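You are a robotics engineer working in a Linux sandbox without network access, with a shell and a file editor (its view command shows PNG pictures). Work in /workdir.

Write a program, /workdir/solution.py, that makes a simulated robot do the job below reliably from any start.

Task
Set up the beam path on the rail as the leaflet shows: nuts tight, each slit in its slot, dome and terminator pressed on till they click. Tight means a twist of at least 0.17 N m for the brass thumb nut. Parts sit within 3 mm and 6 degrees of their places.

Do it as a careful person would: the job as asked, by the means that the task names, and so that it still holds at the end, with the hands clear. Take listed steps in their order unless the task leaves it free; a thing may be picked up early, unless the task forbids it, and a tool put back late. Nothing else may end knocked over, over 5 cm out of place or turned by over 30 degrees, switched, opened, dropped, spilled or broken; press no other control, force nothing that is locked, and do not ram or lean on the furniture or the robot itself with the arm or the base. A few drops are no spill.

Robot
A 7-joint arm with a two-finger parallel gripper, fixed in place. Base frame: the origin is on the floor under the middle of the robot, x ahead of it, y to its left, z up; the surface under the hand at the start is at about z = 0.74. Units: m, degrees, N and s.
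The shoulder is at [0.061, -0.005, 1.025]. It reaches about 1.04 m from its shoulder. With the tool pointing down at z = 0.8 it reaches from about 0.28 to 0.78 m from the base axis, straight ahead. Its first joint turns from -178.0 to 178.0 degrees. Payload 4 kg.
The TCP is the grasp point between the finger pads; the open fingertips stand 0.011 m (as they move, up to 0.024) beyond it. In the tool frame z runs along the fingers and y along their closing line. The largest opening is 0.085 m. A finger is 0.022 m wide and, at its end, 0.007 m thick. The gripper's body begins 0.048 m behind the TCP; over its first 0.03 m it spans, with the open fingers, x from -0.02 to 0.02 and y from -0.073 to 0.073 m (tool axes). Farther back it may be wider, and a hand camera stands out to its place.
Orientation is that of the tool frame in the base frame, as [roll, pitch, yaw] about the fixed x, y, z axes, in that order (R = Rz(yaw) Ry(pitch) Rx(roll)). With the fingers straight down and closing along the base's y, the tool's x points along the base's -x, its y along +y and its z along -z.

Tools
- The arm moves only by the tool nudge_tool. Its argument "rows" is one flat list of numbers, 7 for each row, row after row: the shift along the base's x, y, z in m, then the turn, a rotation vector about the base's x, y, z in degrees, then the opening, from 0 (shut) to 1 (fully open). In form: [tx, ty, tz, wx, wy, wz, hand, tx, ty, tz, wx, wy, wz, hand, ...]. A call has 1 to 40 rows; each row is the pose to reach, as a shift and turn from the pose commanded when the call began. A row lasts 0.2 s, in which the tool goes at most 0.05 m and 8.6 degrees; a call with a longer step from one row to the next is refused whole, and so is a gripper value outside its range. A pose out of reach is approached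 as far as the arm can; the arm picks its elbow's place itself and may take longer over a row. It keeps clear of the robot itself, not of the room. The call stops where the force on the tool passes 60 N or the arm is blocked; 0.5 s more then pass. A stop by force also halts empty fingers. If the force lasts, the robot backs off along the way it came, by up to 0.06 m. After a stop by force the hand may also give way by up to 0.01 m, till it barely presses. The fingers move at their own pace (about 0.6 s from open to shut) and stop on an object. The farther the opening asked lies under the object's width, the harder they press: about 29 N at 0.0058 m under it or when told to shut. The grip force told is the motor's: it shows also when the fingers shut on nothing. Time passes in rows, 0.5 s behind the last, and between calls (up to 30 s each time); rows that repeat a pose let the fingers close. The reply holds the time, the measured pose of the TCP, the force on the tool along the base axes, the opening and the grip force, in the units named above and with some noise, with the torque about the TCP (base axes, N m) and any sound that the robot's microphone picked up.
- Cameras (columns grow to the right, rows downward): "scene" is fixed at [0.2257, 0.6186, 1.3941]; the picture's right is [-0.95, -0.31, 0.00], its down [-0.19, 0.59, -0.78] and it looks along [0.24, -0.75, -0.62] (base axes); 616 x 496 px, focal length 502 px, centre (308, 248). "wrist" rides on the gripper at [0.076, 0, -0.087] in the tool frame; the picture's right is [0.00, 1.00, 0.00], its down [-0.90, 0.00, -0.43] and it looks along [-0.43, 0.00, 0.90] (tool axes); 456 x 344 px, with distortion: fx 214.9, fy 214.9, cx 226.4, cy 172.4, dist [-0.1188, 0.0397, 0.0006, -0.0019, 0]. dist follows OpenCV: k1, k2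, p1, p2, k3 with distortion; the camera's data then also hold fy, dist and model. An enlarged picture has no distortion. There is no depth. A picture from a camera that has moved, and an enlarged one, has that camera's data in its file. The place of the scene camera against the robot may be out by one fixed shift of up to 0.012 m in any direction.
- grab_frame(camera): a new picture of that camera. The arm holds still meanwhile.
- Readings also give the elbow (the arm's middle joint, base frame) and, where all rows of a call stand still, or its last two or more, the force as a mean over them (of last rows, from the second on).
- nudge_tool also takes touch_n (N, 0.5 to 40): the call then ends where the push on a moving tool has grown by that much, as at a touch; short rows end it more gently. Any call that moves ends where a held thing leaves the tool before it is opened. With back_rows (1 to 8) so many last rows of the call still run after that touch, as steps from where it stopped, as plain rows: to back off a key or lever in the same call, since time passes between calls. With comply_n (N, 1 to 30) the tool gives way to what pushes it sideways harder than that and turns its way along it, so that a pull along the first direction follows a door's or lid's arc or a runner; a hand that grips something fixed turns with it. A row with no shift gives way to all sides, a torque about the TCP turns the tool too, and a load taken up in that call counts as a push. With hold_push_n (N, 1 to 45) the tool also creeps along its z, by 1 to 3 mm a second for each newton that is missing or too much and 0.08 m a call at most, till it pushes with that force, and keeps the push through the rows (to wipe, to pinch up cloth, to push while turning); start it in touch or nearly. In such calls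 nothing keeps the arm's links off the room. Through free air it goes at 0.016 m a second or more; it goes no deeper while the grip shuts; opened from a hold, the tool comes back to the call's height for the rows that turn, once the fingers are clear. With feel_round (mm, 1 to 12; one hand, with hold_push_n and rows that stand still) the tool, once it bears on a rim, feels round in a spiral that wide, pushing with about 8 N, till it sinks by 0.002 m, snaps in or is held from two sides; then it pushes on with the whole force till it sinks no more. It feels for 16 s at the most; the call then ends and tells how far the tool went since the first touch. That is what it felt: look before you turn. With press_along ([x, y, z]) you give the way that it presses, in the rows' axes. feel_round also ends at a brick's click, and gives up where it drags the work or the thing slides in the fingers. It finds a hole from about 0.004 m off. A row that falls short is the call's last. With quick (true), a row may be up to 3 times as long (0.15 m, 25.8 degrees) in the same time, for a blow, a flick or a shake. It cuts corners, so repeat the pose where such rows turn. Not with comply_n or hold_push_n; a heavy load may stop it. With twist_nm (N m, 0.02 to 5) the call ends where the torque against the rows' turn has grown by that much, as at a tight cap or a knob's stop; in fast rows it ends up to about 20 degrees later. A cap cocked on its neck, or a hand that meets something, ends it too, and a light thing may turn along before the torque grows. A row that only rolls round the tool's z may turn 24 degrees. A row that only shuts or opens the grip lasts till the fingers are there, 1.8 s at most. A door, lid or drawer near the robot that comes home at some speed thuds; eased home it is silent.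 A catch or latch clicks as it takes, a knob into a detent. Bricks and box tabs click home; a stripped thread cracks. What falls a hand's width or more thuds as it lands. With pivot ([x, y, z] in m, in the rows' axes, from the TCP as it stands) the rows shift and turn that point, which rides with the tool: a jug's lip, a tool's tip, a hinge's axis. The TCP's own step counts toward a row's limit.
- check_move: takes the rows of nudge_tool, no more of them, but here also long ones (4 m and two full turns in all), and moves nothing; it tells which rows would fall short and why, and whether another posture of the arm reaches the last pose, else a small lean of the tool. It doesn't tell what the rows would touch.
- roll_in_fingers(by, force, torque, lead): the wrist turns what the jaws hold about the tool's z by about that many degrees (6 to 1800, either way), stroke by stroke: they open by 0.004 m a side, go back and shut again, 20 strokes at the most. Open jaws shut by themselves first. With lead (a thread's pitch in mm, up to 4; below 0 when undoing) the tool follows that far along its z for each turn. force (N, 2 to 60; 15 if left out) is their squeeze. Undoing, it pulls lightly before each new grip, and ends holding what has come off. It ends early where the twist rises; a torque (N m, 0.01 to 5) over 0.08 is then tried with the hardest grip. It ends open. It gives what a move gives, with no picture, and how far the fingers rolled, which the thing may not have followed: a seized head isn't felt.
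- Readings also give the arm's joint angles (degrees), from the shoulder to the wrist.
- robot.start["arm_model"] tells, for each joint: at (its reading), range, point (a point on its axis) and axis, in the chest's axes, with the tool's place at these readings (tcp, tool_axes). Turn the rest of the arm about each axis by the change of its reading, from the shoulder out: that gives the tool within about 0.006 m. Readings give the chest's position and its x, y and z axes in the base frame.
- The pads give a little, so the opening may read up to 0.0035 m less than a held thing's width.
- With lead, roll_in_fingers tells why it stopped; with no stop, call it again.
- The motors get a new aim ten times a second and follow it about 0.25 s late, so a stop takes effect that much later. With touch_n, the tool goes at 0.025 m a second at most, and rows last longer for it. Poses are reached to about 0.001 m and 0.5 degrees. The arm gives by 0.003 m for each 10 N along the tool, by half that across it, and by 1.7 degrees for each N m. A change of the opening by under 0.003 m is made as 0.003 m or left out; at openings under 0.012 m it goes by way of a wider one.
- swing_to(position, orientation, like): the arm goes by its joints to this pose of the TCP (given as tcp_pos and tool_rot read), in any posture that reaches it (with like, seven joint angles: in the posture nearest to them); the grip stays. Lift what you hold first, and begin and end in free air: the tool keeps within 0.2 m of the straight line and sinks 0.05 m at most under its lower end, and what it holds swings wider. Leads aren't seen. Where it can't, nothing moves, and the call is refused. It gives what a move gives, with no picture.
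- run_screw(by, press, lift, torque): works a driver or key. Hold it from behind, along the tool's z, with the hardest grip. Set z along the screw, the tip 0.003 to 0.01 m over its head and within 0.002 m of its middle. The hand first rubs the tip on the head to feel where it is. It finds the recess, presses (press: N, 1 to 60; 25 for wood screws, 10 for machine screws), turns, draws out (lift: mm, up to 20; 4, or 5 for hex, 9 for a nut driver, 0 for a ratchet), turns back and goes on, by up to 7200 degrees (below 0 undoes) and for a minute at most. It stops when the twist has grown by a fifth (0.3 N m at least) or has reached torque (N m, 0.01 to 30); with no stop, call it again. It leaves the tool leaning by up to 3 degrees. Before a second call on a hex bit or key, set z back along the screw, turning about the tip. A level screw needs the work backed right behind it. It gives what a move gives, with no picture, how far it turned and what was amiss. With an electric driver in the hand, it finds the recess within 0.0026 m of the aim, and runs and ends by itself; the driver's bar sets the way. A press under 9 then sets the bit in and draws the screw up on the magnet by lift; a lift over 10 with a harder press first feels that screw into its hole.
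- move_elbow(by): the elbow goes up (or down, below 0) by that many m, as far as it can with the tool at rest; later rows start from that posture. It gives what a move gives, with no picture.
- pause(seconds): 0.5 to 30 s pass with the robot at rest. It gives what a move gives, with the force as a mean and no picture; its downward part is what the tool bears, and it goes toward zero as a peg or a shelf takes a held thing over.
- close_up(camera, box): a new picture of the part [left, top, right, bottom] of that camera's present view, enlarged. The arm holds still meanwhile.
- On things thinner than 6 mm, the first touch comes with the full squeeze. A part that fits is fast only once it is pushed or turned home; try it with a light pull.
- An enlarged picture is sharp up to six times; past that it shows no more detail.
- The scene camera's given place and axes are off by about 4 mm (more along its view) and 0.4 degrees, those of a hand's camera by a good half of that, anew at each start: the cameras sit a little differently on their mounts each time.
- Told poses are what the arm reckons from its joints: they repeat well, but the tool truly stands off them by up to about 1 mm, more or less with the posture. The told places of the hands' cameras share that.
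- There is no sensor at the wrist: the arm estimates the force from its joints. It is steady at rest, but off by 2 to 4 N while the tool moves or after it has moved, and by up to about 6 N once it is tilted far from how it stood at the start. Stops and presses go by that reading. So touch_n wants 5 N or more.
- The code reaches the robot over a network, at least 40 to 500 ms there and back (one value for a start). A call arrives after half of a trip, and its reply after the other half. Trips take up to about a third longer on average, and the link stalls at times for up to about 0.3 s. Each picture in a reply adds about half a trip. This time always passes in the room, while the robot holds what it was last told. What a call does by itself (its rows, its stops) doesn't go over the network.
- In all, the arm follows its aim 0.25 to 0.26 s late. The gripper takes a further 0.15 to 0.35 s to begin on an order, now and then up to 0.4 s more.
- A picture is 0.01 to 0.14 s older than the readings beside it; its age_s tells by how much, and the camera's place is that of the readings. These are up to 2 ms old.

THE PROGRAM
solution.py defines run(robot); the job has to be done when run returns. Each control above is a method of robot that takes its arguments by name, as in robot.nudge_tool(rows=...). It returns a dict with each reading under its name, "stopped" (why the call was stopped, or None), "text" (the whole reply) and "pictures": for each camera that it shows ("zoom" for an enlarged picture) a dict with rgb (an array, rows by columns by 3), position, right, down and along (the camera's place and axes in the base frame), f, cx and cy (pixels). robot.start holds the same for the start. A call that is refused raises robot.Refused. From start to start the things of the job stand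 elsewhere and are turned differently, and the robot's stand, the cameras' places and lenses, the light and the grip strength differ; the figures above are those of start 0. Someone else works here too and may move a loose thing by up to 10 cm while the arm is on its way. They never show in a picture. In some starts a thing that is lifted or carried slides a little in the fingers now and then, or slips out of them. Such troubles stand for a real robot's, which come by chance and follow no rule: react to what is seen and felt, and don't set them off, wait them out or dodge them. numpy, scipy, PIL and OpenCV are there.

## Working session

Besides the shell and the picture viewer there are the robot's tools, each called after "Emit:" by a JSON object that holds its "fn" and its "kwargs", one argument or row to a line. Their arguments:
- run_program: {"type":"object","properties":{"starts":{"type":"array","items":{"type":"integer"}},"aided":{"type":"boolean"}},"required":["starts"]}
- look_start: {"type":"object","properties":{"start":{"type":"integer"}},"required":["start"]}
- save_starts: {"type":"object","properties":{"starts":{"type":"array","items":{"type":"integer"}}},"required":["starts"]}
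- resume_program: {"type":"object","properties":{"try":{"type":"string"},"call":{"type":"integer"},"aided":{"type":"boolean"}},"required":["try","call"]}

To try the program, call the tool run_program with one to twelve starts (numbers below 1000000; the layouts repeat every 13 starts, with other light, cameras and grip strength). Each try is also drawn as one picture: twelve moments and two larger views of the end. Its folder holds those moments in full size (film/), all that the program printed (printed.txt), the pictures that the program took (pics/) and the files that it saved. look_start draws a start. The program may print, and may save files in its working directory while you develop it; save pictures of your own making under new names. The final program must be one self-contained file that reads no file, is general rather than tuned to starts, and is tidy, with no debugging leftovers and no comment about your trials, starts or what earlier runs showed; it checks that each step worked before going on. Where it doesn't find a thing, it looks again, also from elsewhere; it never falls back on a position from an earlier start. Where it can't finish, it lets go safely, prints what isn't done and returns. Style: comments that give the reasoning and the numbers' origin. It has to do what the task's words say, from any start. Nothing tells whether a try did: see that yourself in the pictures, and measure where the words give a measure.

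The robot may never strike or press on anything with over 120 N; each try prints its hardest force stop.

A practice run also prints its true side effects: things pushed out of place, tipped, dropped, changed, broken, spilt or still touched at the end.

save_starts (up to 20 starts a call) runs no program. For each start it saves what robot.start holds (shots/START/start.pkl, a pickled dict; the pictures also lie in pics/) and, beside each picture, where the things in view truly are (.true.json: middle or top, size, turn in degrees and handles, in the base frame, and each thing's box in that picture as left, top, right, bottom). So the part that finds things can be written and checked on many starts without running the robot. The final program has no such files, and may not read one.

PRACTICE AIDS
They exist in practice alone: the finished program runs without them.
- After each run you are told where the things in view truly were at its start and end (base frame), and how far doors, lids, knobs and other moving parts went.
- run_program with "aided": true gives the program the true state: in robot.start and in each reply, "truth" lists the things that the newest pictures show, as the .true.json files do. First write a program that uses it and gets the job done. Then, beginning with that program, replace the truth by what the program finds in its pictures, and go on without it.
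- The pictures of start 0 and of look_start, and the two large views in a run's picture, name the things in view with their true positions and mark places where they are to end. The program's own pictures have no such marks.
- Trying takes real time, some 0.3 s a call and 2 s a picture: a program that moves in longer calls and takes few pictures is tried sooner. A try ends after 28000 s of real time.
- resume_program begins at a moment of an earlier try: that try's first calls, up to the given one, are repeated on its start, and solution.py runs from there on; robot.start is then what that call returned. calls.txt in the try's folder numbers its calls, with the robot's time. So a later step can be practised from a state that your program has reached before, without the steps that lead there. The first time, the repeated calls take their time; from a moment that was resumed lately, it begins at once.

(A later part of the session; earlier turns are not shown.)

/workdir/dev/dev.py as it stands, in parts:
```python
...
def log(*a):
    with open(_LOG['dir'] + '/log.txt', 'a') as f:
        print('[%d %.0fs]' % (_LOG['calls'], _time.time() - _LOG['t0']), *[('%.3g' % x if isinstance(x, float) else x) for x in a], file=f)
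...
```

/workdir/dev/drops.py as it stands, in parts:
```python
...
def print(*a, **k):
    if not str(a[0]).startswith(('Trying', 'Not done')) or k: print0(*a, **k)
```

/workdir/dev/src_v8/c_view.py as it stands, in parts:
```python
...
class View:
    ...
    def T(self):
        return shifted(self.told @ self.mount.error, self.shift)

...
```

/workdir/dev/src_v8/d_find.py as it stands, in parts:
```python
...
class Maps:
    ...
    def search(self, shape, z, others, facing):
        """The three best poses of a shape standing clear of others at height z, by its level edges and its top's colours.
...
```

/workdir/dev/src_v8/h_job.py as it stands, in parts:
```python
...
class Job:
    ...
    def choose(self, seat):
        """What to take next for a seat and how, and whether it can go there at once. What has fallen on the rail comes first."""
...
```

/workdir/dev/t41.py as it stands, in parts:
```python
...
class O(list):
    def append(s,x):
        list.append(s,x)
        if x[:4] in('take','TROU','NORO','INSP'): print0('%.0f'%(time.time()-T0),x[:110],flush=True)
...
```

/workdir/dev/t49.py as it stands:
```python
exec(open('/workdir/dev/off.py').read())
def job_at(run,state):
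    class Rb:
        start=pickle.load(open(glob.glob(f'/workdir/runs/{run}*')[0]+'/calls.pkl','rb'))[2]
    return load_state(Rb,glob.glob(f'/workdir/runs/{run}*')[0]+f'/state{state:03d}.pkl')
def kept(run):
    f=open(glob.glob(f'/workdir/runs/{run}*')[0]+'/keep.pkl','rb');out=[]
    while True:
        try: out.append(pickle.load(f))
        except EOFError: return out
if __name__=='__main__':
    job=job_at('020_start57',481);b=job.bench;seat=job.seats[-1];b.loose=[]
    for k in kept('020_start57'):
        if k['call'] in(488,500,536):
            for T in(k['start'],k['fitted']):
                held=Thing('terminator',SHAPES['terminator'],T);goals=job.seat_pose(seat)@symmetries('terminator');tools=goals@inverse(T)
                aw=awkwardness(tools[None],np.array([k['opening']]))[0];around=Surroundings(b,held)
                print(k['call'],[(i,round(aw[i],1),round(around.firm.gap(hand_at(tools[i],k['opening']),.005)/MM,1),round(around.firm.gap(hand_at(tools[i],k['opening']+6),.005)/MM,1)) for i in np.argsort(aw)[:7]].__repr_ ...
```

```bash
cd /workdir && export OMP_NUM_THREADS=1 OPENBLAS_NUM_THREADS=1 && cat > dev/t73.py <<'E'
__name__='x';exec(open('/workdir/dev/t49.py').read())
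import resource
job=job_at(sys.argv[1],int(sys.argv[2]));seat=next(s for s in job.seats if s.part is None) if len(sys.argv)<4 else next(s for s in job.seats if s.kind==sys.argv[3]);t0=time.time()
job.bench.reconsider=lambda *a:[]
thing,plan,direct=job.choose(seat);print(seat,thing.name,thing.centre,thing.T[2,:3],plan.cost,direct,plan.width,'%.0fs'%(time.time()-t0),resource.getrusage(resource.RUSAGE_SELF).ru_maxrss//1024,'MB')
E
python3 dev/t73.py 024_start11 708; sed -n '/^\[657/,$p' runs/024_start11/log.txt | grep -v "outline\|candidates\|leaning" | cut -c1-170; echo; sed -n '/^\[166/,/^\[330/p' runs/024_start8/log.txt | grep -v "outline\|candidates\|leaning\|sits" | cut -c1-200
```

```text
the screen part on the stage screen [ 0.363 -0.119  0.743] [0.998 0.064 0.013] 29.925675454063548 False 10.0 9s 153 MB
[657 1423s] INJECT screen [0.554 0.006 0.876]
[659 1429s] TROUBLE the screen part slipped out of the fingers
[659 1429s] STATE screen
[659 1429s] hunt screen [ 0.536 -0.049  0.895]
[675 1458s] found screen 0.859 [0.49  0.062 0.766] tilt 91
[675 1465s] take screen cost 33.1 lean in part 90 lean 4 tip [ 5.8  4.1 25. ] 50 62
[679 1481s] confirm screen was 0.859 now 0.884 moved [-0.4 -0.6 -0.1] 0.42
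[681 1485s]   at grasp: touched False [ 0.5 -0.1 -0.3] 0.284 joints [ 15.6  39.9  11.  109.8 -19.9  34.3 -41.7] force [-0.7 -0.4  1.8]
[682 1486s]   width 50 of 50 force [-2.2  0.6  0.7]
[683 1487s]   held screen support 0.69 0.71  change in tool [0.2 0.3 1.3] [ 0.3 -0.4  0.2]
[686 1511s]   parked at [ 0.5 -0.2 -0.1] [-0.6 -1.4  1.7]
[689 1514s] confirm screen was 0.43 now 0.784 moved [ 0.3 -0.2 -0.3] 0.254
[689 1514s] STATE screen
[689 1520s] take screen cost 29.9 lean in part 105 lean 16 tip [ 2.   0.  27.9] 10 22
[691 1528s] confirm screen was 0.43 now 0.964 moved [ 0.7 -0.3 -0.1] 0.587
[693 1531s]   at grasp: touched False [-0.  -0.6 -0.6] 0.125 joints [ -0.5  39.    2.  115.2  -5.4  41.1  10.8] force [-1.1 -1.   0.5]
[694 1532s]   width 10.1 of 10 force [-1.3 -0.2  1.3]
[695 1533s]   held screen support 0.89 0.90  change in tool [-0.   0.6  0.4] [-0.1  0.6  0.7]
[698 1557s]   parked at [ 0.7  0.4 -0.7] [-0.1 -1.8  5.8]
[701 1560s] confirm screen was 0.43 now 0.00345 moved [1.3 0.7 0.1] 2.15
[708 1575s]   covered 57.44182 [ 0.37  -0.101  0.76 ]
[708 1580s] found screen 0.849 [ 0.363 -0.119  0.743] tilt 89
[708 1580s] STATE screen
[708 1587s] take screen cost 49.8 lean in part 90 lean 26 tip [ 3.2 -6.5 25. ] 50 62

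[166 470s] INJECT detector [ 0.697 -0.238  0.862]
[168 478s] TROUBLE the detector part slipped out of the fingers
[168 478s] STATE detector
[168 478s] hunt detector [ 0.682 -0.273  0.895]
[184 494s] confirm red was 0.642 now 0.618 moved [-0.4  0.8  2.2] 1.08
[184 494s] confirm blue was 0.59 now 0.607 moved [-1.   1.2  2.1] 0.747
[184 494s] confirm orange was 0.651 now 0.66 moved [-0.1  0.6  1.7] 1.15
[184 494s] confirm white was 0.592 now 0.62 moved [-0.7  0.6  1.6] 0.483
[184 494s]   covered 89.37539 [ 0.782 -0.283  0.76 ]
[184 494s]   covered 70.97379 [ 0.785 -0.343  0.76 ]
[184 501s] found detector 0.618 [ 0.817 -0.305  0.765] tilt 90
[184 507s] take detector cost 7.58 lean in part 120 lean 30 tip [-1.5  0.  44.4] 46 58
[188 520s] confirm detector was 0.618 now 0.616 moved [ 0.7 -0.5 -0.3] 0.65
[190 524s]   at grasp: touched False [-0.4  0.4 -0.2] 0.185 joints [-31.8  67.6 -15.2  49.4  -2.1  37.3  34.4] force [-2.  -1.5  0.6]
[191 525s]   width 46.1 of 46 force [-0.3 -0.1  1.4]
[192 526s]   held detector support 0.67 0.73  change in tool [-0.2  1.   1.5] [0.3 0.9 0. ]
[195 546s]   elbow 0.0326 [  19.    36.8   16.1  117.3   49.4   22.7 -112.4]
[196 552s]   parked at [-0.  -0.3  0.8] [-0.9 -1.5 -1.4]
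[199 555s] confirm detector was 0.43 now 0.829 moved [0.5 0.1 0. ] 0.225
[199 555s] STATE detector
[199 555s] take detector cost 4.39 lean in part 45 lean 45 tip [-1.3  0.  46.3] 46 58
[202 558s] confirm detector was 0.43 now 0.318 moved [-0.1  0.8 -0. ] 0.696
[202 558s] TROUBLE the detector part is not as it was
[202 558s] STATE detector
[202 558s] hunt detector [ 0.508 -0.088  0.763]
[215 575s]   elbow 0.0171 [-10.4  24.  -26.6  85.1  24.3  78.   59.1]
[219 577s]   covered 95.18901 [ 0.516 -0.091  0.76 ]
[219 577s]   covered 49.481907 [ 0.456 -0.086  0.76 ]
[219 583s] found detector 0.558 [ 0.535 -0.074  0.77 ] tilt 90
[219 587s] take detector cost 8.45 lean in part 45 lean 45 tip [ 5.9  0.  56.5] 46 58
[222 599s] confirm detector was 0.558 now 0.41 moved [-0.5  0.1 -0.1] 0.777
[224 603s]   at grasp: touched False [ 0.1 -0.1  0.4] 0.113 joints [-27.9  69.2  -0.6  53.  -22.8  96.9 -27.3] force [ 0.  -0.5 -1.4]
[225 605s]   width 46.1 of 46 force [ 0.9 -0.5 -1.6]
[226 605s]   held detector support 0.69 0.69  change in tool [-0.   0.9  0.3] [-0.1 -0.5  0.6]
[229 626s]   elbow 0.0293 [  18.1   56.1   17.    76.3   22.1   78.1 -134.8]
[230 632s]   parked at [-0.1 -0.1  0.5] [-1.7 -2.1  0. ]
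[233 635s] confirm detector was 0.43 now 0.402 moved [-0.1 -0.8 -0. ] 0.456
[233 635s] STATE detector
[233 635s] take detector cost 1.45 lean in part 0 lean 0 tip [ 0.  0. 41.] 46 58
[236 641s]   elbow 0.032 [-26.4  35.4 -18.7  97.2  14.2  50.1  61.6]
[237 642s] confirm detector was 0.43 now 0.508 moved [ 1.2 -1.5 -0.1] 0.714
[239 646s]   at grasp: touched False [-0.1  0.3 -0.2] 0.23 joints [-25.7  40.5 -16.9 100.3  16.3  41.4  60.2] force [-0.8 -0.9  0.4]
[240 647s]   width 46.1 of 46 force [-0.7 -0.8  0.9]
[241 648s]   held detector support 0.41 0.41  change in tool [-0.1  0.7  1.1] [ 0.1  0.2 -0.3]
[244 660s]   held detector support 0.44 0.44  change in tool [-0.1  0.3  0.4] [ 0.2 -0.1  0. ]
[245 661s] rail support 0.722 moved [-1.1  0.8  0.6] 0.0178
[247 663s]   held detector support 0.45 0.45  change in tool [ 0.1 -0.4  0.1] [0.2 0.  0.2]
[248 664s] rail support 0.736 moved [-0.3  0.4 -0.3] 0.105
[249 665s]   lined up [-0.6 -0.2 19.8] joints [-20.9  67.6  16.1  28.6 -14.6  85.2 -60.8] force [-1.7 -1.2 -2. ]
[250 670s]   touched True off seat [0.2 0.7 9.3] force [-1.7 -0.4 -1.2] 
[251 701s]   felt round 
[252 704s]   touched True off seat [1.4 2.  8.8] force [-1.7  0.9 -0.1] 
[255 707s]   held detector support 0.44 0.45  change in tool [-0.3 -0.3  0. ] [ 0.4 -0.1 -0. ]
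[256 708s] rail support 0.724 moved [-0.1  0.3  0. ] 0.044
[257 709s]   lined up [ 0.4  0.3 19. ] joints [-21.   67.9  15.9  28.3 -14.2  85.3 -60.6] force [-0.6 -0.7 -3.4]
[258 714s]   touched True off seat [0.2 0.8 9.6] force [-1.5 -0.4 -2.4] 
[259 745s]   felt round 
[260 749s]   touched True off seat [0.8 1.7 9.1] force [-1.4 -2.   0.1] 
[261 750s] TROUBLE the detector part does not go in
[263 769s]   parked at [-0.1 -0.1 -1.4] [-0.2 -2.1 -0.3]
[266 772s] confirm detector was 0.43 now 0.475 moved [ 0.3 -0.6 -0.1] 0.56
[266 772s] take detector cost 1.37 lean in part 0 lean 1 tip [ 0.  0. 41.] 46 58
[268 773s] confirm detector was 0.43 now 0.5 moved [ 0.  -0.2  0. ] 0.288
[270 777s]   at grasp: touched False [ 0.3 -0.1 -0.2] 0.279 joints [-25.6  39.5  -3.9  99.8   3.8  40.4  19.6] force [-1.1 -2.3  0.5]
[271 779s]   width 46.1 of 46 force [-0.8 -1.3  2.5]
[272 780s]   held detector support 0.39 0.39  change in tool [-0.5  1.1  1.3] [0.3 0.1 0.4]
[275 790s]   held detector support 0.44 0.44  change in tool [ 0.2 -0.4  0.6] [ 0.3 -0.2 -0.2]
[276 791s] rail support 0.749 moved [ 0.2 -0.1 -0.2] 0.0421
[278 793s]   held detector support 0.44 0.44  change in tool [-0.2  0.6  0.8] [ 0.4 -0.   0.4]
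[279 794s] rail support 0.711 moved [-0.4  0.   0.2] 0.0709
[280 795s]   lined up [-0.3  0.2 19.4] joints [-20.9  67.6  16.4  28.5 -15.   85.2 -60.1] force [ 0.2 -0.9 -2.3]
[281 800s]   touched True off seat [0.7 0.6 8.2] force [-1.7 -1.4 -1.1] 
[282 832s]   felt round 
[283 836s]   touched True off seat [0.1 0.3 8. ] force [-0.5 -1.1 -0.8] 
[286 839s]   held detector support 0.45 0.44  change in tool [-0.5 -0.5 -0.4] [ 0.1  0.1 -0.2]
[287 840s] rail support 0.723 moved [-0.1  0.2 -0.2] 0.0431
[288 841s]   lined up [-1.1 -0.2 19.5] joints [-21.1  68.4  16.   26.9 -14.6  86.5 -60.2] force [-0.2 -2.1 -2.5]
[289 846s]   touched True off seat [-1.  -0.3  9.1] force [-1.5 -0.8 -1.2] 
[290 878s]   felt round 
[291 881s]   touched True off seat [-0.2  0.9  8.7] force [-2.4 -0.5 -0.7] 
[292 883s] TROUBLE the detector part does not go in
[293 896s] TROUBLE the detector part slipped out of the fingers
[293 896s] STATE detector
[293 896s] hunt detector [ 0.517 -0.21   0.861]
[309 913s] confirm red was 0.642 now 0.655 moved [-0.8  0.2 -0.7] 0.625
[309 913s] confirm orange was 0.651 now 0.741 moved [-1.1  0.1  0.1] 0.286
[309 914s] confirm powder was 0.743 now 0.66 moved [-0.6  1.   1.3] 0.385
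[309 914s] confirm nut was 0.637 now 0.669 moved [-0.6  0.8  1.3] 0.288
[309 914s] confirm nut was 0.604 now 0.639 moved [-0.5  0.8  0.6] 0.193
[309 914s]   covered 89.51148 [ 0.547 -0.198  0.76 ]
[309 914s]   covered 32.33594 [ 0.405 -0.353  0.76 ]
[309 916s] found detector 0.62 [ 0.55  -0.177  0.776] tilt 0
[309 916s] take detector cost 1.55 lean in part 15 lean 15 tip [ 0.7  0.  44.3] 46 58
[311 922s] confirm detector was 0.62 now 0.614 moved [ 0.1  0.1 -0.4] 0.217
[313 926s]   at grasp: touched False [ 0.1  0.2 -0.4] 0.144 joints [-16.   54.5  10.1  67.5  -6.6  73.6   9.1] force [-1.5 -1.3  0.3]
[314 927s]   width 46.1 of 46 force [-1.1 -1.1  0.5]
[315 928s]   held detector support 0.65 0.65  change in tool [-0.5  0.7  1.4] [ 0.  -0.1  0. ]
[318 939s]   held detector support 0.77 0.77  change in tool [-0.5 -0.3 -0.2] [ 0.1 -0.2  0.1]
[319 940s] rail support 0.739 moved [ 1.4 -1.5  0.1] 0.0866
[321 943s]   held detector support 0.72 0.70  change in tool [0.2 0.4 0.1] [ 0.1  0.  -0.1]
[322 944s] rail support 0.78 moved [ 0.5  0.3 -0.3] 0.141
[323 945s]   lined up [ 0.2 -0.5 19.3] joints [-20.   60.6  -6.   46.   20.6  69.9 101.5] force [-2.2 -1.  -0.4]
[324 952s]   touched True off seat [0.1 0.3 0.7] force [-1.  -1.3 -1.2] 
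[327 955s] rail support 0.758 moved [-0.3  0.   0.1] 0.0681
[327 955s] confirm detector was 0.43 now 0.541 moved [ 0.4 -0.1  0.1] 0.192
[327 955s] STATE nut
[327 956s] take nut cost 2.29 lean in part 0 lean 2 tip [0. 0. 4.] 24.8 36.8
[331 963s] confirm nut was 0.604 now 0.663 moved [-0.8 -0.8 -0.1] 0.565
[333 966s]   at grasp: touched False [-0.3 -0.6 -0.4] 0.328 joints [-29.4  50.   23.7  85.9 -21.8  48.1 -20.3] force [-1.3 -1.5  0.9]
[334 968s]   width 24.4 of 24.8 force [-1.  -1.9  0.7]
[335 969s]   held nut support 0.83 0.84  change in tool [-0.5  1.6  0.8] [-0.3  0.3 -0.1]
[338 982s]   held nut support 0.86 0.88  change in tool [-0.9 -0.2  0.1] [ 0.2 -1.   0.1]
[339 983s] rail support 0.711 moved [-1.2 -1.3 -0. ] 0.0435
[341 986s]   held nut support 0.88 0.89  change in tool [ 0.1 -0.2  0.6] [ 0.1 -0.6  0.1]
[342 987s] rail support 0.871 moved [ 0.  -0.  -0.1] 0.173
[343 989s]   lined up [-0.3 -0.1 11.7] joints [-2.  49.  -2.  76.9  1.1 53.4 30.3] force [-1.  -1.6  0. ]
[344 992s]   touched True off seat [0.6 0.2 6.4] force [ 0.7 -1.3 -3.1] 
[348 998s] rail support 0.873 moved [-0.   0.2  0. ] 0.0518
[348 998s] confirm nut was 0.43 now 0.635 moved [ 0.1 -0.2  0. ] 0.344
[348 998s] STATE nut
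[348 999s] take nut cost 2.29 lean in part 0 lean 2 tip [0. 0. 4.] 24.8 36.8
[351 1005s]   elbow 0.0204 [-40.3  53.4  20.1  63.8 -15.5  66.  -64.3]
[352 1005s] confirm nut was 0.529 now 0.408 moved [-0.8  0.4 -0. ] 0.324
[354 1009s]   at grasp: touched False [-0.1  0.1  0.9] 0.136 joints [-41.1  57.   18.   67.1 -15.1  58.7 -64.1] force [-2.   0.1 -0.8]
[355 1011s]   width 24.4 of 24.8 force [-1.8  0.2 -0.7]
[356 1012s]   held nut support 0.89 0.90  change in tool [-0.3  1.4  0.6] [0.2 0.4 0. ]
[357 1015s] INJECT nut [ 0.465 -0.436  0.829]
[359 1021s] TROUBLE the nut part slipped out of the fingers
[359 1021s] STATE nut
[359 1021s] hunt nut [ 0.485 -0.398  0.839]
[375 1037s] confirm red was 0.642 now 0.638 moved [ 0.4 -1.1 -0.4] 0.32
[375 1038s] confirm green was 0.575 now 0.476 moved [-0.4  0.8  1. ] 0.0839
[375 1038s] confirm orange was 0.78 now 0.763 moved [-0.5 -0.1  0.7] 0.376
[375 1038s] confirm orange was 0.651 now 0.667 moved [ 0.5 -0.8 -1. ] 0.772
[375 1038s] confirm powder was 0.743 now 0.751 moved [ 0.2 -1.1 -0.8] 0.573
[375 1038s] confirm dome was 0.734 now 0.723 moved [-0.4  0.1  0.6] 0.561
[375 1038s] confirm yellow was 0.56 now 0.55 moved [-0.3  0.1  0.4] 0.417
[375 1038s] confirm nut was 0.637 now 0.649 moved [ 0.3 -0.9 -0.9] 0.687
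[375 1038s] confirm nut was 0.57 now 0.482 moved [-0.2  0.1  0.6] 0.651
[375 1038s] confirm terminator was 0.545 now 0.526 moved [-0.3  0.1  0.5] 0.855
[375 1039s] found nut 0.55 [ 0.458 -0.45   0.756] tilt 1
[375 1040s] take nut cost 2.29 lean in part 0 lean 1 tip [0. 0. 4.] 24.8 36.8
[378 1044s] confirm nut was 0.55 now 0.636 moved [ 0.5 -0.6 -0.1] 0.481
[380 1048s]   at grasp: touched False [-0.6  0.   0.1] 0.177 joints [-55.4  56.1 -14.5  69.6  15.1  56.2  70.4] force [-0.6 -1.8  2.1]
[381 1049s]   width 24.9 of 24.8 force [-1.5 -1.3  1.4]
[382 1050s]   held nut support 0.80 0.82  change in tool [-0.5  0.8  1. ] [-0.2  0.7  0. ]
[384 1057s] TROUBLE the nut part slipped out of the fingers
[384 1057s] STATE nut
[384 1057s] hunt nut [ 0.557 -0.259  0.852]
[400 1076s] confirm red was 0.642 now 0.655 moved [0.  0.8 0.4] 0.281
[400 1076s] confirm orange was 0.78 now 0.678 moved [-0.1  0.8  0.6] 1.11
[400 1076s] confirm orange was 0.651 now 0.668 moved [-0.   0.6  1. ] 0.491
[400 1076s] confirm powder was 0.743 now 0.62 moved [0.3 1.1 1.1] 0.479
[400 1076s] confirm dome was 0.734 now 0.664 moved [0.3 1.1 0.6] 0.573
[400 1076s] confirm nut was 0.637 now 0.668 moved [0.3 0.6 0.9] 0.855
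[400 1085s] found nut 0.511 [ 0.54  -0.295  0.748] tilt 1
[400 1086s] take nut cost 2.29 lean in part 0 lean 1 tip [0. 0. 4.] 24.8 36.8
[404 1098s] confirm nut was 0.511 now 0.662 moved [-0.6  0.  -0.1] 0.975
[406 1101s]   at grasp: touched False [0.4 0.2 0.3] 0.161 joints [-23.2  51.3  14.1  81.6 -13.1  48.1 -37.3] force [-1.3  0.4  0.4]
[407 1102s]   width 24.9 of 24.8 force [-1.3  0.2  0.6]
[408 1103s]   held nut support 0.82 0.79  change in tool [-0.4  0.8  1.1] [-0.2  0.5  0. ]
[411 1112s]   held nut support 0.89 0.89  change in tool [-0.5  0.5  0.3] [0.  0.2 0. ]
[412 1113s] rail support 0.76 moved [-0.4  0.9 -0.5] 0.191
[414 1116s]   held nut support 0.87 0.87  change in tool [-0.3 -0.3  0.3] [ 0.1 -0.1  0. ]
[415 1118s] rail support 0.798 moved [-0.1  0.2  0.2] 0.149
[416 1119s]   lined up [-0.1 -0.1 11.6] joints [-10.4  50.8  -0.2  72.6  -0.2  57.   -4.3] force [-0.6 -0.7 -0.4]
[417 1125s]   touched True off seat [0.8 0.3 6.6] force [-0.8 -2.4  0.8] 
[421 1130s] rail support 0.812 moved [-0.   0.1  0.1] 0.056
[421 1130s] confirm nut was 0.43 now 0.655 moved [ 0.2 -0.6  0. ] 0.475
[421 1130s] STATE nut
[421 1131s] take nut cost 2.29 lean in part 0 lean 2 tip [0. 0. 4.] 24.8 36.8
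[424 1135s] confirm nut was 0.57 now 0.692 moved [-0.3  0.2 -0.1] 0.737
[426 1139s]   at grasp: touched False [ 0.   0.7 -0.3] 0.241 joints [-44.6  67.1  27.7  45.6 -24.6  72.7 -72.5] force [-1.4 -1.7  1.5]
[427 1140s]   width 24.9 of 24.8 force [-0.5 -0.8  1.4]
[428 1141s]   held nut support 0.87 0.89  change in tool [-0.3  1.5  1.2] [0.2 0.5 0.1]
[431 1152s]   held nut support 0.89 0.90  change in tool [-0.5 -0.1  0.4] [ 0.2  0.  -0. ]
[432 1153s] rail support 0.759 moved [0.3 0.5 0.1] 0.142
[434 1156s]   held nut support 0.89 0.89  change in tool [-0.6  0.2  0.2] [ 0.2 -0.1 -0. ]
[435 1157s] rail support 0.791 moved [ 0.2 -0.1  0.2] 0.147
[436 1158s]   lined up [-0.5 -0.3 11.1] joints [-17.7  53.9   2.1  65.6  -1.1  61.    5.1] force [-1.6 -2.3  0. ]
[437 1161s]   touched True off seat [ 0.6 -0.6  7.6] force [-0.9 -1.4  0.4] 
[441 1167s] rail support 0.781 moved [-0.   0.4 -0.1] 0.0597
[441 1167s] confirm nut was 0.43 now 0.549 moved [ 0.2 -0.8 -0. ] 0.428
[441 1167s] STATE nut
[441 1167s] take nut cost 4.39 lean in part 0 lean 51 tip [0. 0. 6.] 24.8 36.8
[444 1172s] confirm nut was 0.637 now 0.684 moved [ 0.7  0.8 -0.5] 0.73
[446 1176s]   at grasp: touched False [-0.2 -0.3  0.1] 0.199 joints [  0.1  58.   20.7 102.7  72.9  33.5  33. ] force [-0.9 -1.8  2.2]
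[447 1178s]   width 24.9 of 24.8 force [-0.8 -1.8  2.2]
[448 1179s]   held nut support 0.82 0.82  change in tool [-0.   0.8  0.8] [0.1 0.8 0.1]
[451 1189s]   held nut support 0.85 0.89  change in tool [-0.3  0.1  0.2] [ 0.  -1.5 -0. ]
[452 1190s] rail support 0.778 moved [ 0.6 -0.7  0.3] 0.173
[454 1196s]   held nut support 0.88 0.89  change in tool [ 0.1 -0.5  0.4] [ 0.4 -0.9  0. ]
[455 1196s] rail support 0.774 moved [-0.1  0.1 -0.1] 0.0432
[456 1198s]   lined up [-0.  0. 12.] joints [-29.4  57.3  -5.1  58.1   3.6  63.2  40.8] force [-0.6 -1.  -0.6]
[457 1202s]   touched True off seat [-0.5  0.5  6.3] force [-1.4 -1.1  1.4] 
[461 1208s] rail support 0.788 moved [-0.2 -0.1  0.2] 0.102
[461 1208s] confirm nut was 0.43 now 0.668 moved [ 0.2  0.2 -0.1] 0.766
[461 1208s] STATE orange
[461 1210s] take orange cost 1.1 lean in part 0 lean 1 tip [ 0.  0. 31.] 16 28
[463 1214s] confirm orange was 0.78 now 0.524 moved [ 0.5 -1.3 -0. ] 0.741
[465 1217s]   at grasp: touched False [ 0.1  0.2 -0.4] 0.325 joints [-40.9  66.4  -0.6  37.7   1.6  76.6  40.3] force [-0.9 -0.8  1.6]
[466 1218s]   width 15.9 of 16 force [-0.9 -0.9  2. ]
[467 1219s]   held orange support 0.80 0.88 SLID change in tool [-0.1  1.1  1.5] [ 0.7 -0.2 -0.2]
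[470 1230s]   held orange support 0.83 0.83  change in tool [-0.2  0.   0.2] [ 0.5  0.1 -0.2]
[471 1231s] rail support 0.732 moved [-0.6 -0.6 -0.2] 0.122
[473 1234s]   held orange support 0.86 0.86  change in tool [-0.3 -0.5 -0.2] [-0.   0.1  0. ]
[474 1235s] rail support 0.701 moved [ 0.1 -0.  -0.1] 0.156
[475 1236s]   lined up [ 0.1 -0.8 30.2] joints [ 3.1 53.5 -0.1 54.9  1.3 72.1 -3.4] force [-0.5 -1.1 -1.1]
[476 1246s]   touched True off seat [-0.4  0.5  0.9] force [-1.5 -1.2  1.7] 
[479 1250s] rail support 0.72 moved [0.3 0.2 0. ] 0.0589
[479 1250s] confirm orange was 0.43 now 0.463 moved [0.2 0.2 0.2] 0.613
[479 1250s] STATE red
[479 1252s] take red cost 1.59 lean in part 0 lean 1 tip [ 0.  0. 31.] 30 42
[482 1257s] confirm red was 0.642 now 0.682 moved [-0.1  0.1 -0.1] 1.15
[484 1261s]   at grasp: touched False [-0.4 -0.1 -0.6] 0.0975 joints [-27.9  66.3  17.6  39.7 -16.7  75.9 -53.6] force [-1.1 -0.6  1.1]
[485 1263s]   width 29.9 of 30 force [-1.2 -0.7  1.7]
[486 1264s]   held red support 0.82 0.83  change in tool [-0.3  0.6  1. ] [-0.2 -0.4 -0.6]
[490 1279s]   held red support 0.86 0.88  change in tool [-0.3  0.1  0.3] [ 0.  -0.2 -0. ]
[491 1280s] rail support 0.746 moved [ 1.2 -0.2  0.2] 0.284
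[493 1282s]   held red support 0.86 0.90  change in tool [-0.3  0.3  0.4] [1.2 0.8 0.6]
[494 1283s] rail support 0.789 moved [ 0.1  0.  -0.1] 0.0892
[495 1285s]   lined up [ 0.2 -0.3 31.1] joints [ -6.7  53.9 -17.2  56.4  14.8  70.9  82.1] force [-1.4 -1.8 -0.8]
[496 1297s]   touched True off seat [0.1 0.4 0.2] force [-1.7 -1.   1.6] 
[499 1304s] rail support 0.847 moved [-0.1  0.  -0.1] 0.0186
[499 1304s] confirm red was 0.43 now 0.676 moved [ 0.2 -0.1  0.5] 0.263
[499 1304s] STATE yellow
[499 1306s] take yellow cost 1.57 lean in part 0 lean 0 tip [ 0.  0. 31.] 30 42
[502 1312s] confirm yellow was 0.56 now 0.642 moved [-0.5 -0.1 -0.1] 0.257
[504 1316s]   at grasp: touched False [0.1 0.1 0.3] 0.163 joints [-43.5  65.6  23.1  42.2 -21.9  75.  -40.4] force [-1.4 -0.9  1.3]
[505 1318s]   width 29.9 of 30 force [-0.7 -1.8  1.1]
[506 1319s]   held yellow support 0.79 0.82  change in tool [-0.   0.6  0.8] [-0.8 -0.3 -0.5]
[509 1330s]   held yellow support 0.84 0.84  change in tool [1.1 0.2 1.7] [-0.3 -0.7 -0. ]
[510 1331s] rail support 0.762 moved [-1.2  1.2 -0.2] 0.0957
[512 1334s]   held yellow support 0.82 0.83  change in tool [-0.3  0.2  0.5] [-0.3  0.3 -0.3]
[513 1335s] rail support 0.793 moved [ 0.2  0.1 -0. ] 0.206
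[514 1336s]   lined up [ 0.8 -0.3 30.7] joints [  8.4  52.7  23.3  58.9 -18.8  70.2 -78. ] force [-0.1 -0.6 -0.4]
[515 1349s]   touched True off seat [ 1.1 -0.5  2.1] force [-1.  -1.5  2.1] 
[518 1357s] rail support 0.747 moved [-0.4  0.4 -0.1] 0.0384
[518 1357s] confirm yellow was 0.43 now 0.666 moved [ 0.1 -0.3  0.1] 0.475
[518 1357s] STATE blue
[518 1359s] take blue cost 5.22 lean in part 30 lean 30 tip [ 0.   4.2 42. ] 9 21
[521 1365s] confirm blue was 0.59 now 0.671 moved [ 0.  -1.1 -0. ] 0.74
[523 1369s]   at grasp: touched False [ 0.4 -0.2 -0.9] 0.296 joints [-37.5  62.1  -3.4  56.3  -8.3  33.   23.5] force [-1.7 -0.7 -0.3]
[524 1370s]   width 9.3 of 9 force [-1.7 -0.6 -0.2]
[525 1371s]   held blue support 0.85 0.90  change in tool [0.3 1.4 1.3] [-0.   0.1 -0.7]
[526 1374s] INJECT blue [ 0.721 -0.274  0.856]
[528 1381s] TROUBLE the blue part slipped out of the fingers
[528 1381s] STATE blue
[528 1381s] hunt blue [ 0.713 -0.214  0.88 ]
[544 1399s] found blue 0.656 [ 0.766 -0.253  0.745] tilt 85
[544 1405s] take blue cost 16.1 lean in part 90 lean 14 tip [ 0.8 10.4 23. ] 46 58
[547 1414s] confirm blue was 0.656 now 0.636 moved [-0.2 -0.2 -0.3] 0.629
[549 1418s]   at grasp: touched False [-0.7 -0.1 -0.4] 0.293 joints [-23.   68.   -4.7  44.1   1.   54.3   5.4] force [-2.4 -1.5  0.4]
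[550 1419s]   width 13.9 of 46 force [-1.3 -0.1  5.3]
[552 1422s] TROUBLE the fingers did not close properly on the blue part
[552 1422s] STATE blue
[552 1422s] hunt blue [ 0.766 -0.253  0.745]
[569 1439s] confirm white was 0.592 now 0.623 moved [ 0.6 -0.  -0.1] 0.533
[569 1440s] found blue 0.647 [ 0.764 -0.271  0.745] tilt 85
[569 1445s] take blue cost 16.2 lean in part 90 lean 15 tip [ 0.8 10.4 23. ] 46 58
[572 1454s] confirm blue was 0.647 now 0.62 moved [-0.1 -0.4 -0.3] 1.14
[574 1458s]   at grasp: touched False [-0.2 -0.5 -0.3] 0.241 joints [-25.7  69.3  -5.7  41.3  -1.5  56.1  16. ] force [-1.9 -1.   0.3]
[575 1459s]   width 24.4 of 46 force [-1.2 -0.4  3.6]
[577 1463s] TROUBLE the fingers did not close properly on the blue part
[577 1463s] STATE blue
[577 1463s] hunt blue [ 0.764 -0.271  0.745]
[594 1479s] confirm white was 0.592 now 0.637 moved [0.1 0.8 0.6] 0.116
[594 1481s] found blue 0.628 [ 0.761 -0.302  0.745] tilt 85
[594 1486s] take blue cost 17.8 lean in part 90 lean 15 tip [  0.3 -12.3  23. ] 46 58
[597 1495s] confirm blue was 0.628 now 0.63 moved [-0.2 -0.8  0. ] 1.27
[599 1500s]   at grasp: touched False [ 0.2 -0.  -0.1] 0.229 joints [-28.4  72.4  -8.4  34.3   1.   60.7  36.7] force [-0.6 -2.2  1.2]
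[600 1503s]   width 13.9 of 46 force [-0.8 -1.1  4.8]
[602 1506s] TROUBLE the fingers did not close properly on the blue part
[602 1506s] STATE blue
[602 1506s] hunt blue [ 0.761 -0.302  0.745]
[619 1524s] confirm purple was 0.657 now 0.603 moved [0.2 1.1 1.5] 0.849
[619 1524s] confirm white was 0.592 now 0.669 moved [-0.2  0.4  0. ] 0.342
[619 1525s] found blue 0.696 [ 0.767 -0.324  0.744] tilt 85
[625 1544s] found blue 0.634 [ 0.767 -0.324  0.744] tilt 85
[625 1544s] TROUBLE there is no way to take the blue part
[625 1544s] STATE blue
[632 1566s] found blue 0.678 [ 0.767 -0.323  0.745] tilt 84
[632 1566s] TROUBLE there is no way to take the blue part
[632 1566s] STATE blue
[639 1587s] found blue 0.612 [ 0.766 -0.324  0.744] tilt 85
[639 1587s] TROUBLE there is no way to take the blue part
[639 1587s] STATE blue
```

```bash
cd /workdir && cat dev/mont.py; python3 dev/mont.py pics/m.png 3 1 runs/024_start9/o125*confirm.jpg runs/024_start9/o144*confirm.jpg runs/024_start9/o237*confirm.jpg runs/024_start9/o276*confirm.jpg runs/024_start8/o54*found.jpg runs/024_start8/o55*confirm.jpg; ls runs/024_start8/o5[3-9]* runs/024_start8/o6*
```

```text
import sys,cv2,numpy as np
# usage: mont.py out cols scale files...
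out,cols,sc=sys.argv[1],int(sys.argv[2]),float(sys.argv[3])
ims=[cv2.imread(f) for f in sys.argv[4:]]
ims=[cv2.resize(i,None,fx=sc,fy=sc,interpolation=cv2.INTER_CUBIC if sc>1 else cv2.INTER_AREA) for i in ims]
h=max(i.shape[0] for i in ims);w=max(i.shape[1] for i in ims)
rows=(len(ims)+cols-1)//cols
M=np.zeros((rows*h,cols*w,3),np.uint8)
for k,i in enumerate(ims):
    M[k//cols*h:k//cols*h+i.shape[0],k%cols*w:k%cols*w+i.shape[1]]=i
    cv2.putText(M,sys.argv[4+k].split('/')[-1][:-4],(k%cols*w+3,k//cols*h+12),0,0.4,(0,255,255),1)
cv2.imwrite(out,M)
runs/024_start8/o544_67_found.jpg
runs/024_start8/o547_68_confirm.jpg
runs/024_start8/o569_69_confirm.jpg
runs/024_start8/o569_70_found.jpg
runs/024_start8/o572_71_confirm.jpg
runs/024_start8/o594_72_confirm.jpg
runs/024_start8/o594_73_found.jpg
runs/024_start8/o597_74_confirm.jpg
runs/024_start8/o619_75_confirm.jpg
runs/024_start8/o619_76_confirm.jpg
runs/024_start8/o619_77_found.jpg
runs/024_start8/o625_78_found.jpg
runs/024_start8/o632_79_found.jpg
runs/024_start8/o639_80_found.jpg[ WARN:0@0.014] global loadsave.cpp:275 findDecoder imread_('runs/024_start8/o55*confirm.jpg'): can't open/read file: check file path/integrity
Traceback (most recent call last):
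  File "/workdir/dev/mont.py", line 5, in <module>
    ims=[cv2.resize(i,None,fx=sc,fy=sc,interpolation=cv2.INTER_CUBIC if sc>1 else cv2.INTER_AREA) for i in ims]
         ~~~~~~~~~~^^^^^^^^^^^^^^^^^^^^^^^^^^^^^^^^^^^^^^^^^^^^^^^^^^^^^^^^^^^^^^^^^^^^^^^^^^^^^^
cv2.error: OpenCV(4.12.0) /io/opencv/modules/imgproc/src/resize.cpp:4208: error: (-215:Assertion failed) !ssize.empty() in function 'resize'
```

```bash
cd /workdir && python3 dev/mont.py pics/m.png 3 1 runs/024_start9/o125*confirm.jpg runs/024_start9/o237*confirm.jpg runs/024_start8/o202*confirm.jpg runs/024_start8/o233*confirm.jpg runs/024_start8/o247*held.jpg runs/024_start8/o321*held.jpg runs/024_start8/o544*found.jpg runs/024_start8/o547*confirm.jpg runs/024_start11/o701*confirm.jpg && echo ok
```

```text
ok
```

View /workdir/pics/m.png

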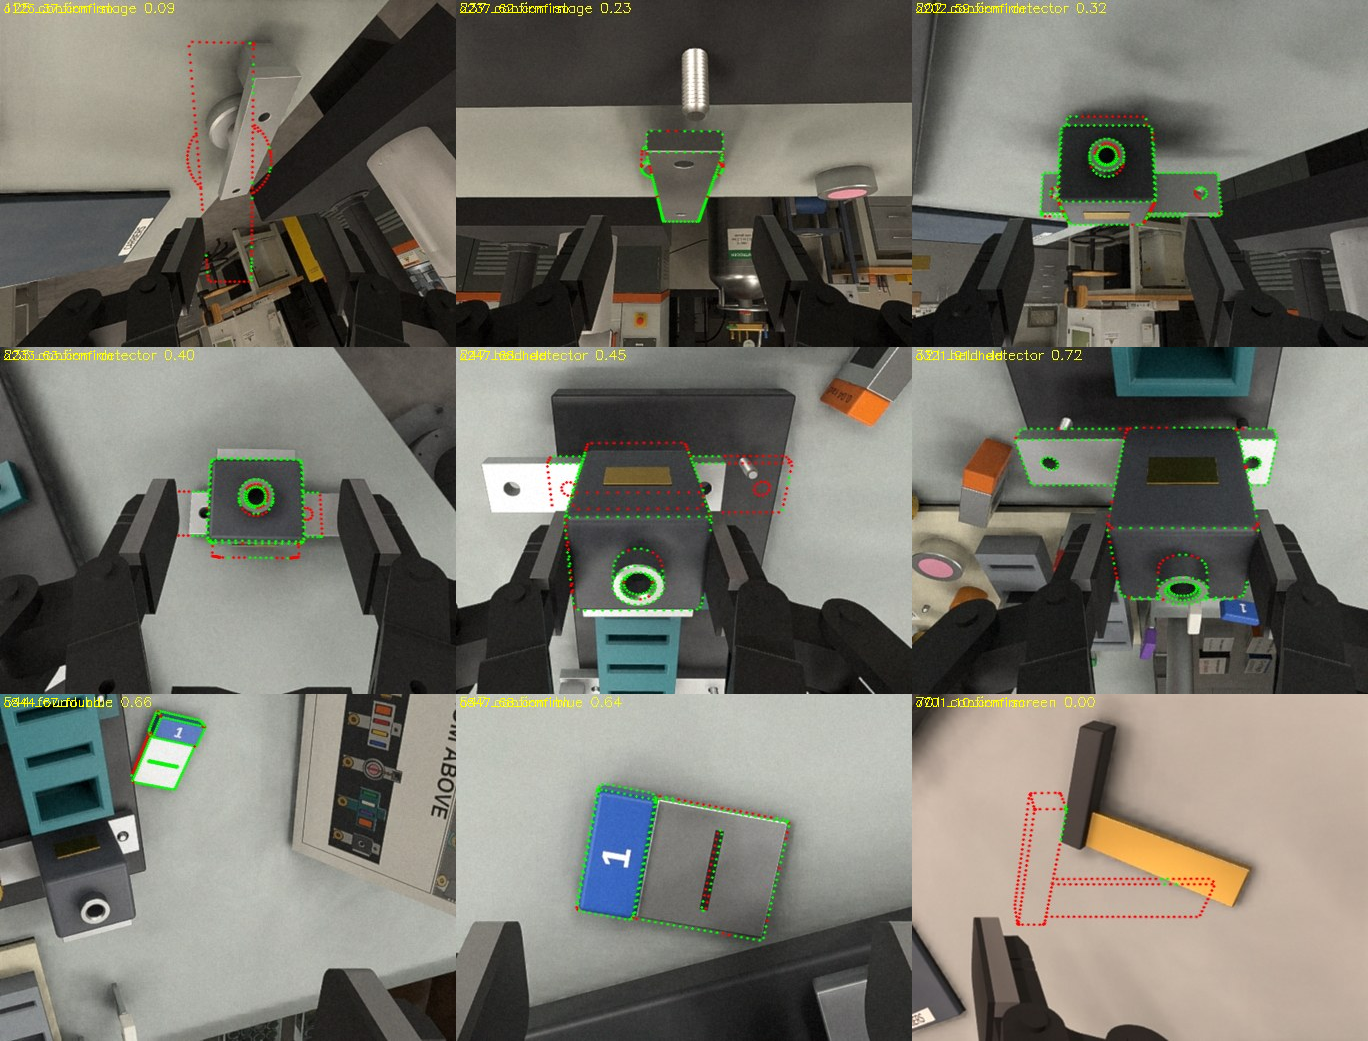

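```bash
cd /workdir && cat > dev/t74.py <<'E'
import glob,re,collections
S=collections.defaultdict(lambda:[0,0,[]])
for f in sorted(glob.glob('/workdir/runs/0*/log.txt')):
    if f.split('/')[3][:3]<'016': continue
    cur=None
    for l in open(f):
        m=re.search(r'take (\w+) cost (\S+) lean in part (\d+) lean (\d+) tip \[(.*)\] (\S+) (\S+)',l)
        if m: cur=m
        w=re.search(r'width (\S+) of (\S+)',l)
        if w and cur:
            k=cur[1];k='slit' if k in 'red yellow blue green white purple'.split() else k
            bad=not float(w[2])-2.5<float(w[1])<float(w[2])+1.5;key=(k,cur[6],'side' if int(cur[3])>35 else 'top')
            S[key][0]+=1;S[key][1]+=bad
            if bad: S[key][2].append(f.split('/')[3][:3]+f.split('/')[3][9:]+l.split()[0]+':'+w[1])
            cur=None
for k in sorted(S):
    if S[k][1] or k[0]=='slit': print(k,*S[k])
print(sum(v[0] for v in S.values()))
E
python3 dev/t74.py; grep -B8 -A3 "close properly on the purple" runs/024_start12/log.txt | cut -c1-170; grep -n "def edge_support" -A22 dev/src/c_view.py
```

```text
('detector', '46', 'top') 28 1 ['0239[737:0']
('slit', '30', 'side') 51 9 ['01629[298:0', '01629[344:0', '01629[367:0', '01629[441:0', '0226[589:0', '02310[590:0', '02311[428:33.1', '02311[453:33.1', '02311[477:0']
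('slit', '30', 'top') 62 0 []
('slit', '46', 'side') 7 6 ['02053[350:13.9', '0226[565:14', '02412[592:14', '0248[550:13.9', '0248[575:24.4', '0248[600:13.9']
('slit', '9', 'side') 6 1 ['01629[322:0']
('slit', '9', 'top') 7 0 []
448
[586 1453s]     sits? white [ 0.2 -0.2  0.8] 0.898
[586 1453s]     sits? white [ 0.2 -0.2  0.8] 0.898
[586 1453s]     sits? white [ 0.2 -0.2  0.8] 0.898
[586 1453s] STATE purple
[586 1459s] take purple cost 19.1 lean in part 90 lean 15 tip [ 1.7  2.1 23. ] 46 58
[589 1466s] confirm purple was 0.54 now 0.663 moved [-0.6 -1.5 -0.2] 0.763
[591 1470s]   at grasp: touched False [-0.1  0.3 -0.6] 0.143 joints [-48.2  68.2  15.8  44.3 -32.   70.5 -98.4] force [-3.3 -3.   2.1]
[592 1472s]   width 14 of 46 force [-3.2 -2.   7.9]
[594 1474s] TROUBLE the fingers did not close properly on the purple part
[594 1474s] STATE purple
[594 1474s] hunt purple [ 0.541 -0.499  0.745]
[611 1490s] confirm orange was 0.66 now 0.66 moved [ 0.1 -0.8 -0.5] 0.738
250:def edge_support(thing, views, others=(), reach=0.35 * MM, way=None):
251-    """The share of the thing's expected edges that do show, and their length in mm.
252-    If a way is given, edges count only as far as they would show a shift along it."""
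253-    found = total = 0.0
254-    for trace in traces_of(thing, views, others):
255-        trace.measure(reach)
256-        length = trace.length
257-        if way is not None:
258-            length = length * np.sum(trace.normals * unit(trace.view.project(trace.points + MM * way) - trace.pixels), 1) ** 2
259-        found, total = found + trace.found @ length, total + length.sum()
260-    return found / max(total, 1e-9), total
261-
262-
263-class Tether:
264-    """Holds a thing to its present pose in a fit, by standard deviations (mm, degrees) along and
265-    about the axes of a frame; unless given, these are the base's axes through the thing's middle."""
266-
267-    def __init__(self, thing, shift, degrees, frame=None):
268-        self.thing, self.prior = thing, thing.T.copy()
269-        T = inverse(pose(thing.centre) if frame is None else frame) @ thing.T
270-        R = T[:3, :3]
271-        moves = np.block([[R, np.cross(T[:3, 3], R.T).T], [np.zeros((3, 3)), R]])
272-        moves /= np.r_[np.broadcast_to(shift, 3) * MM, np.radians(np.broadcast_to(degrees, 3))][:, None]
```

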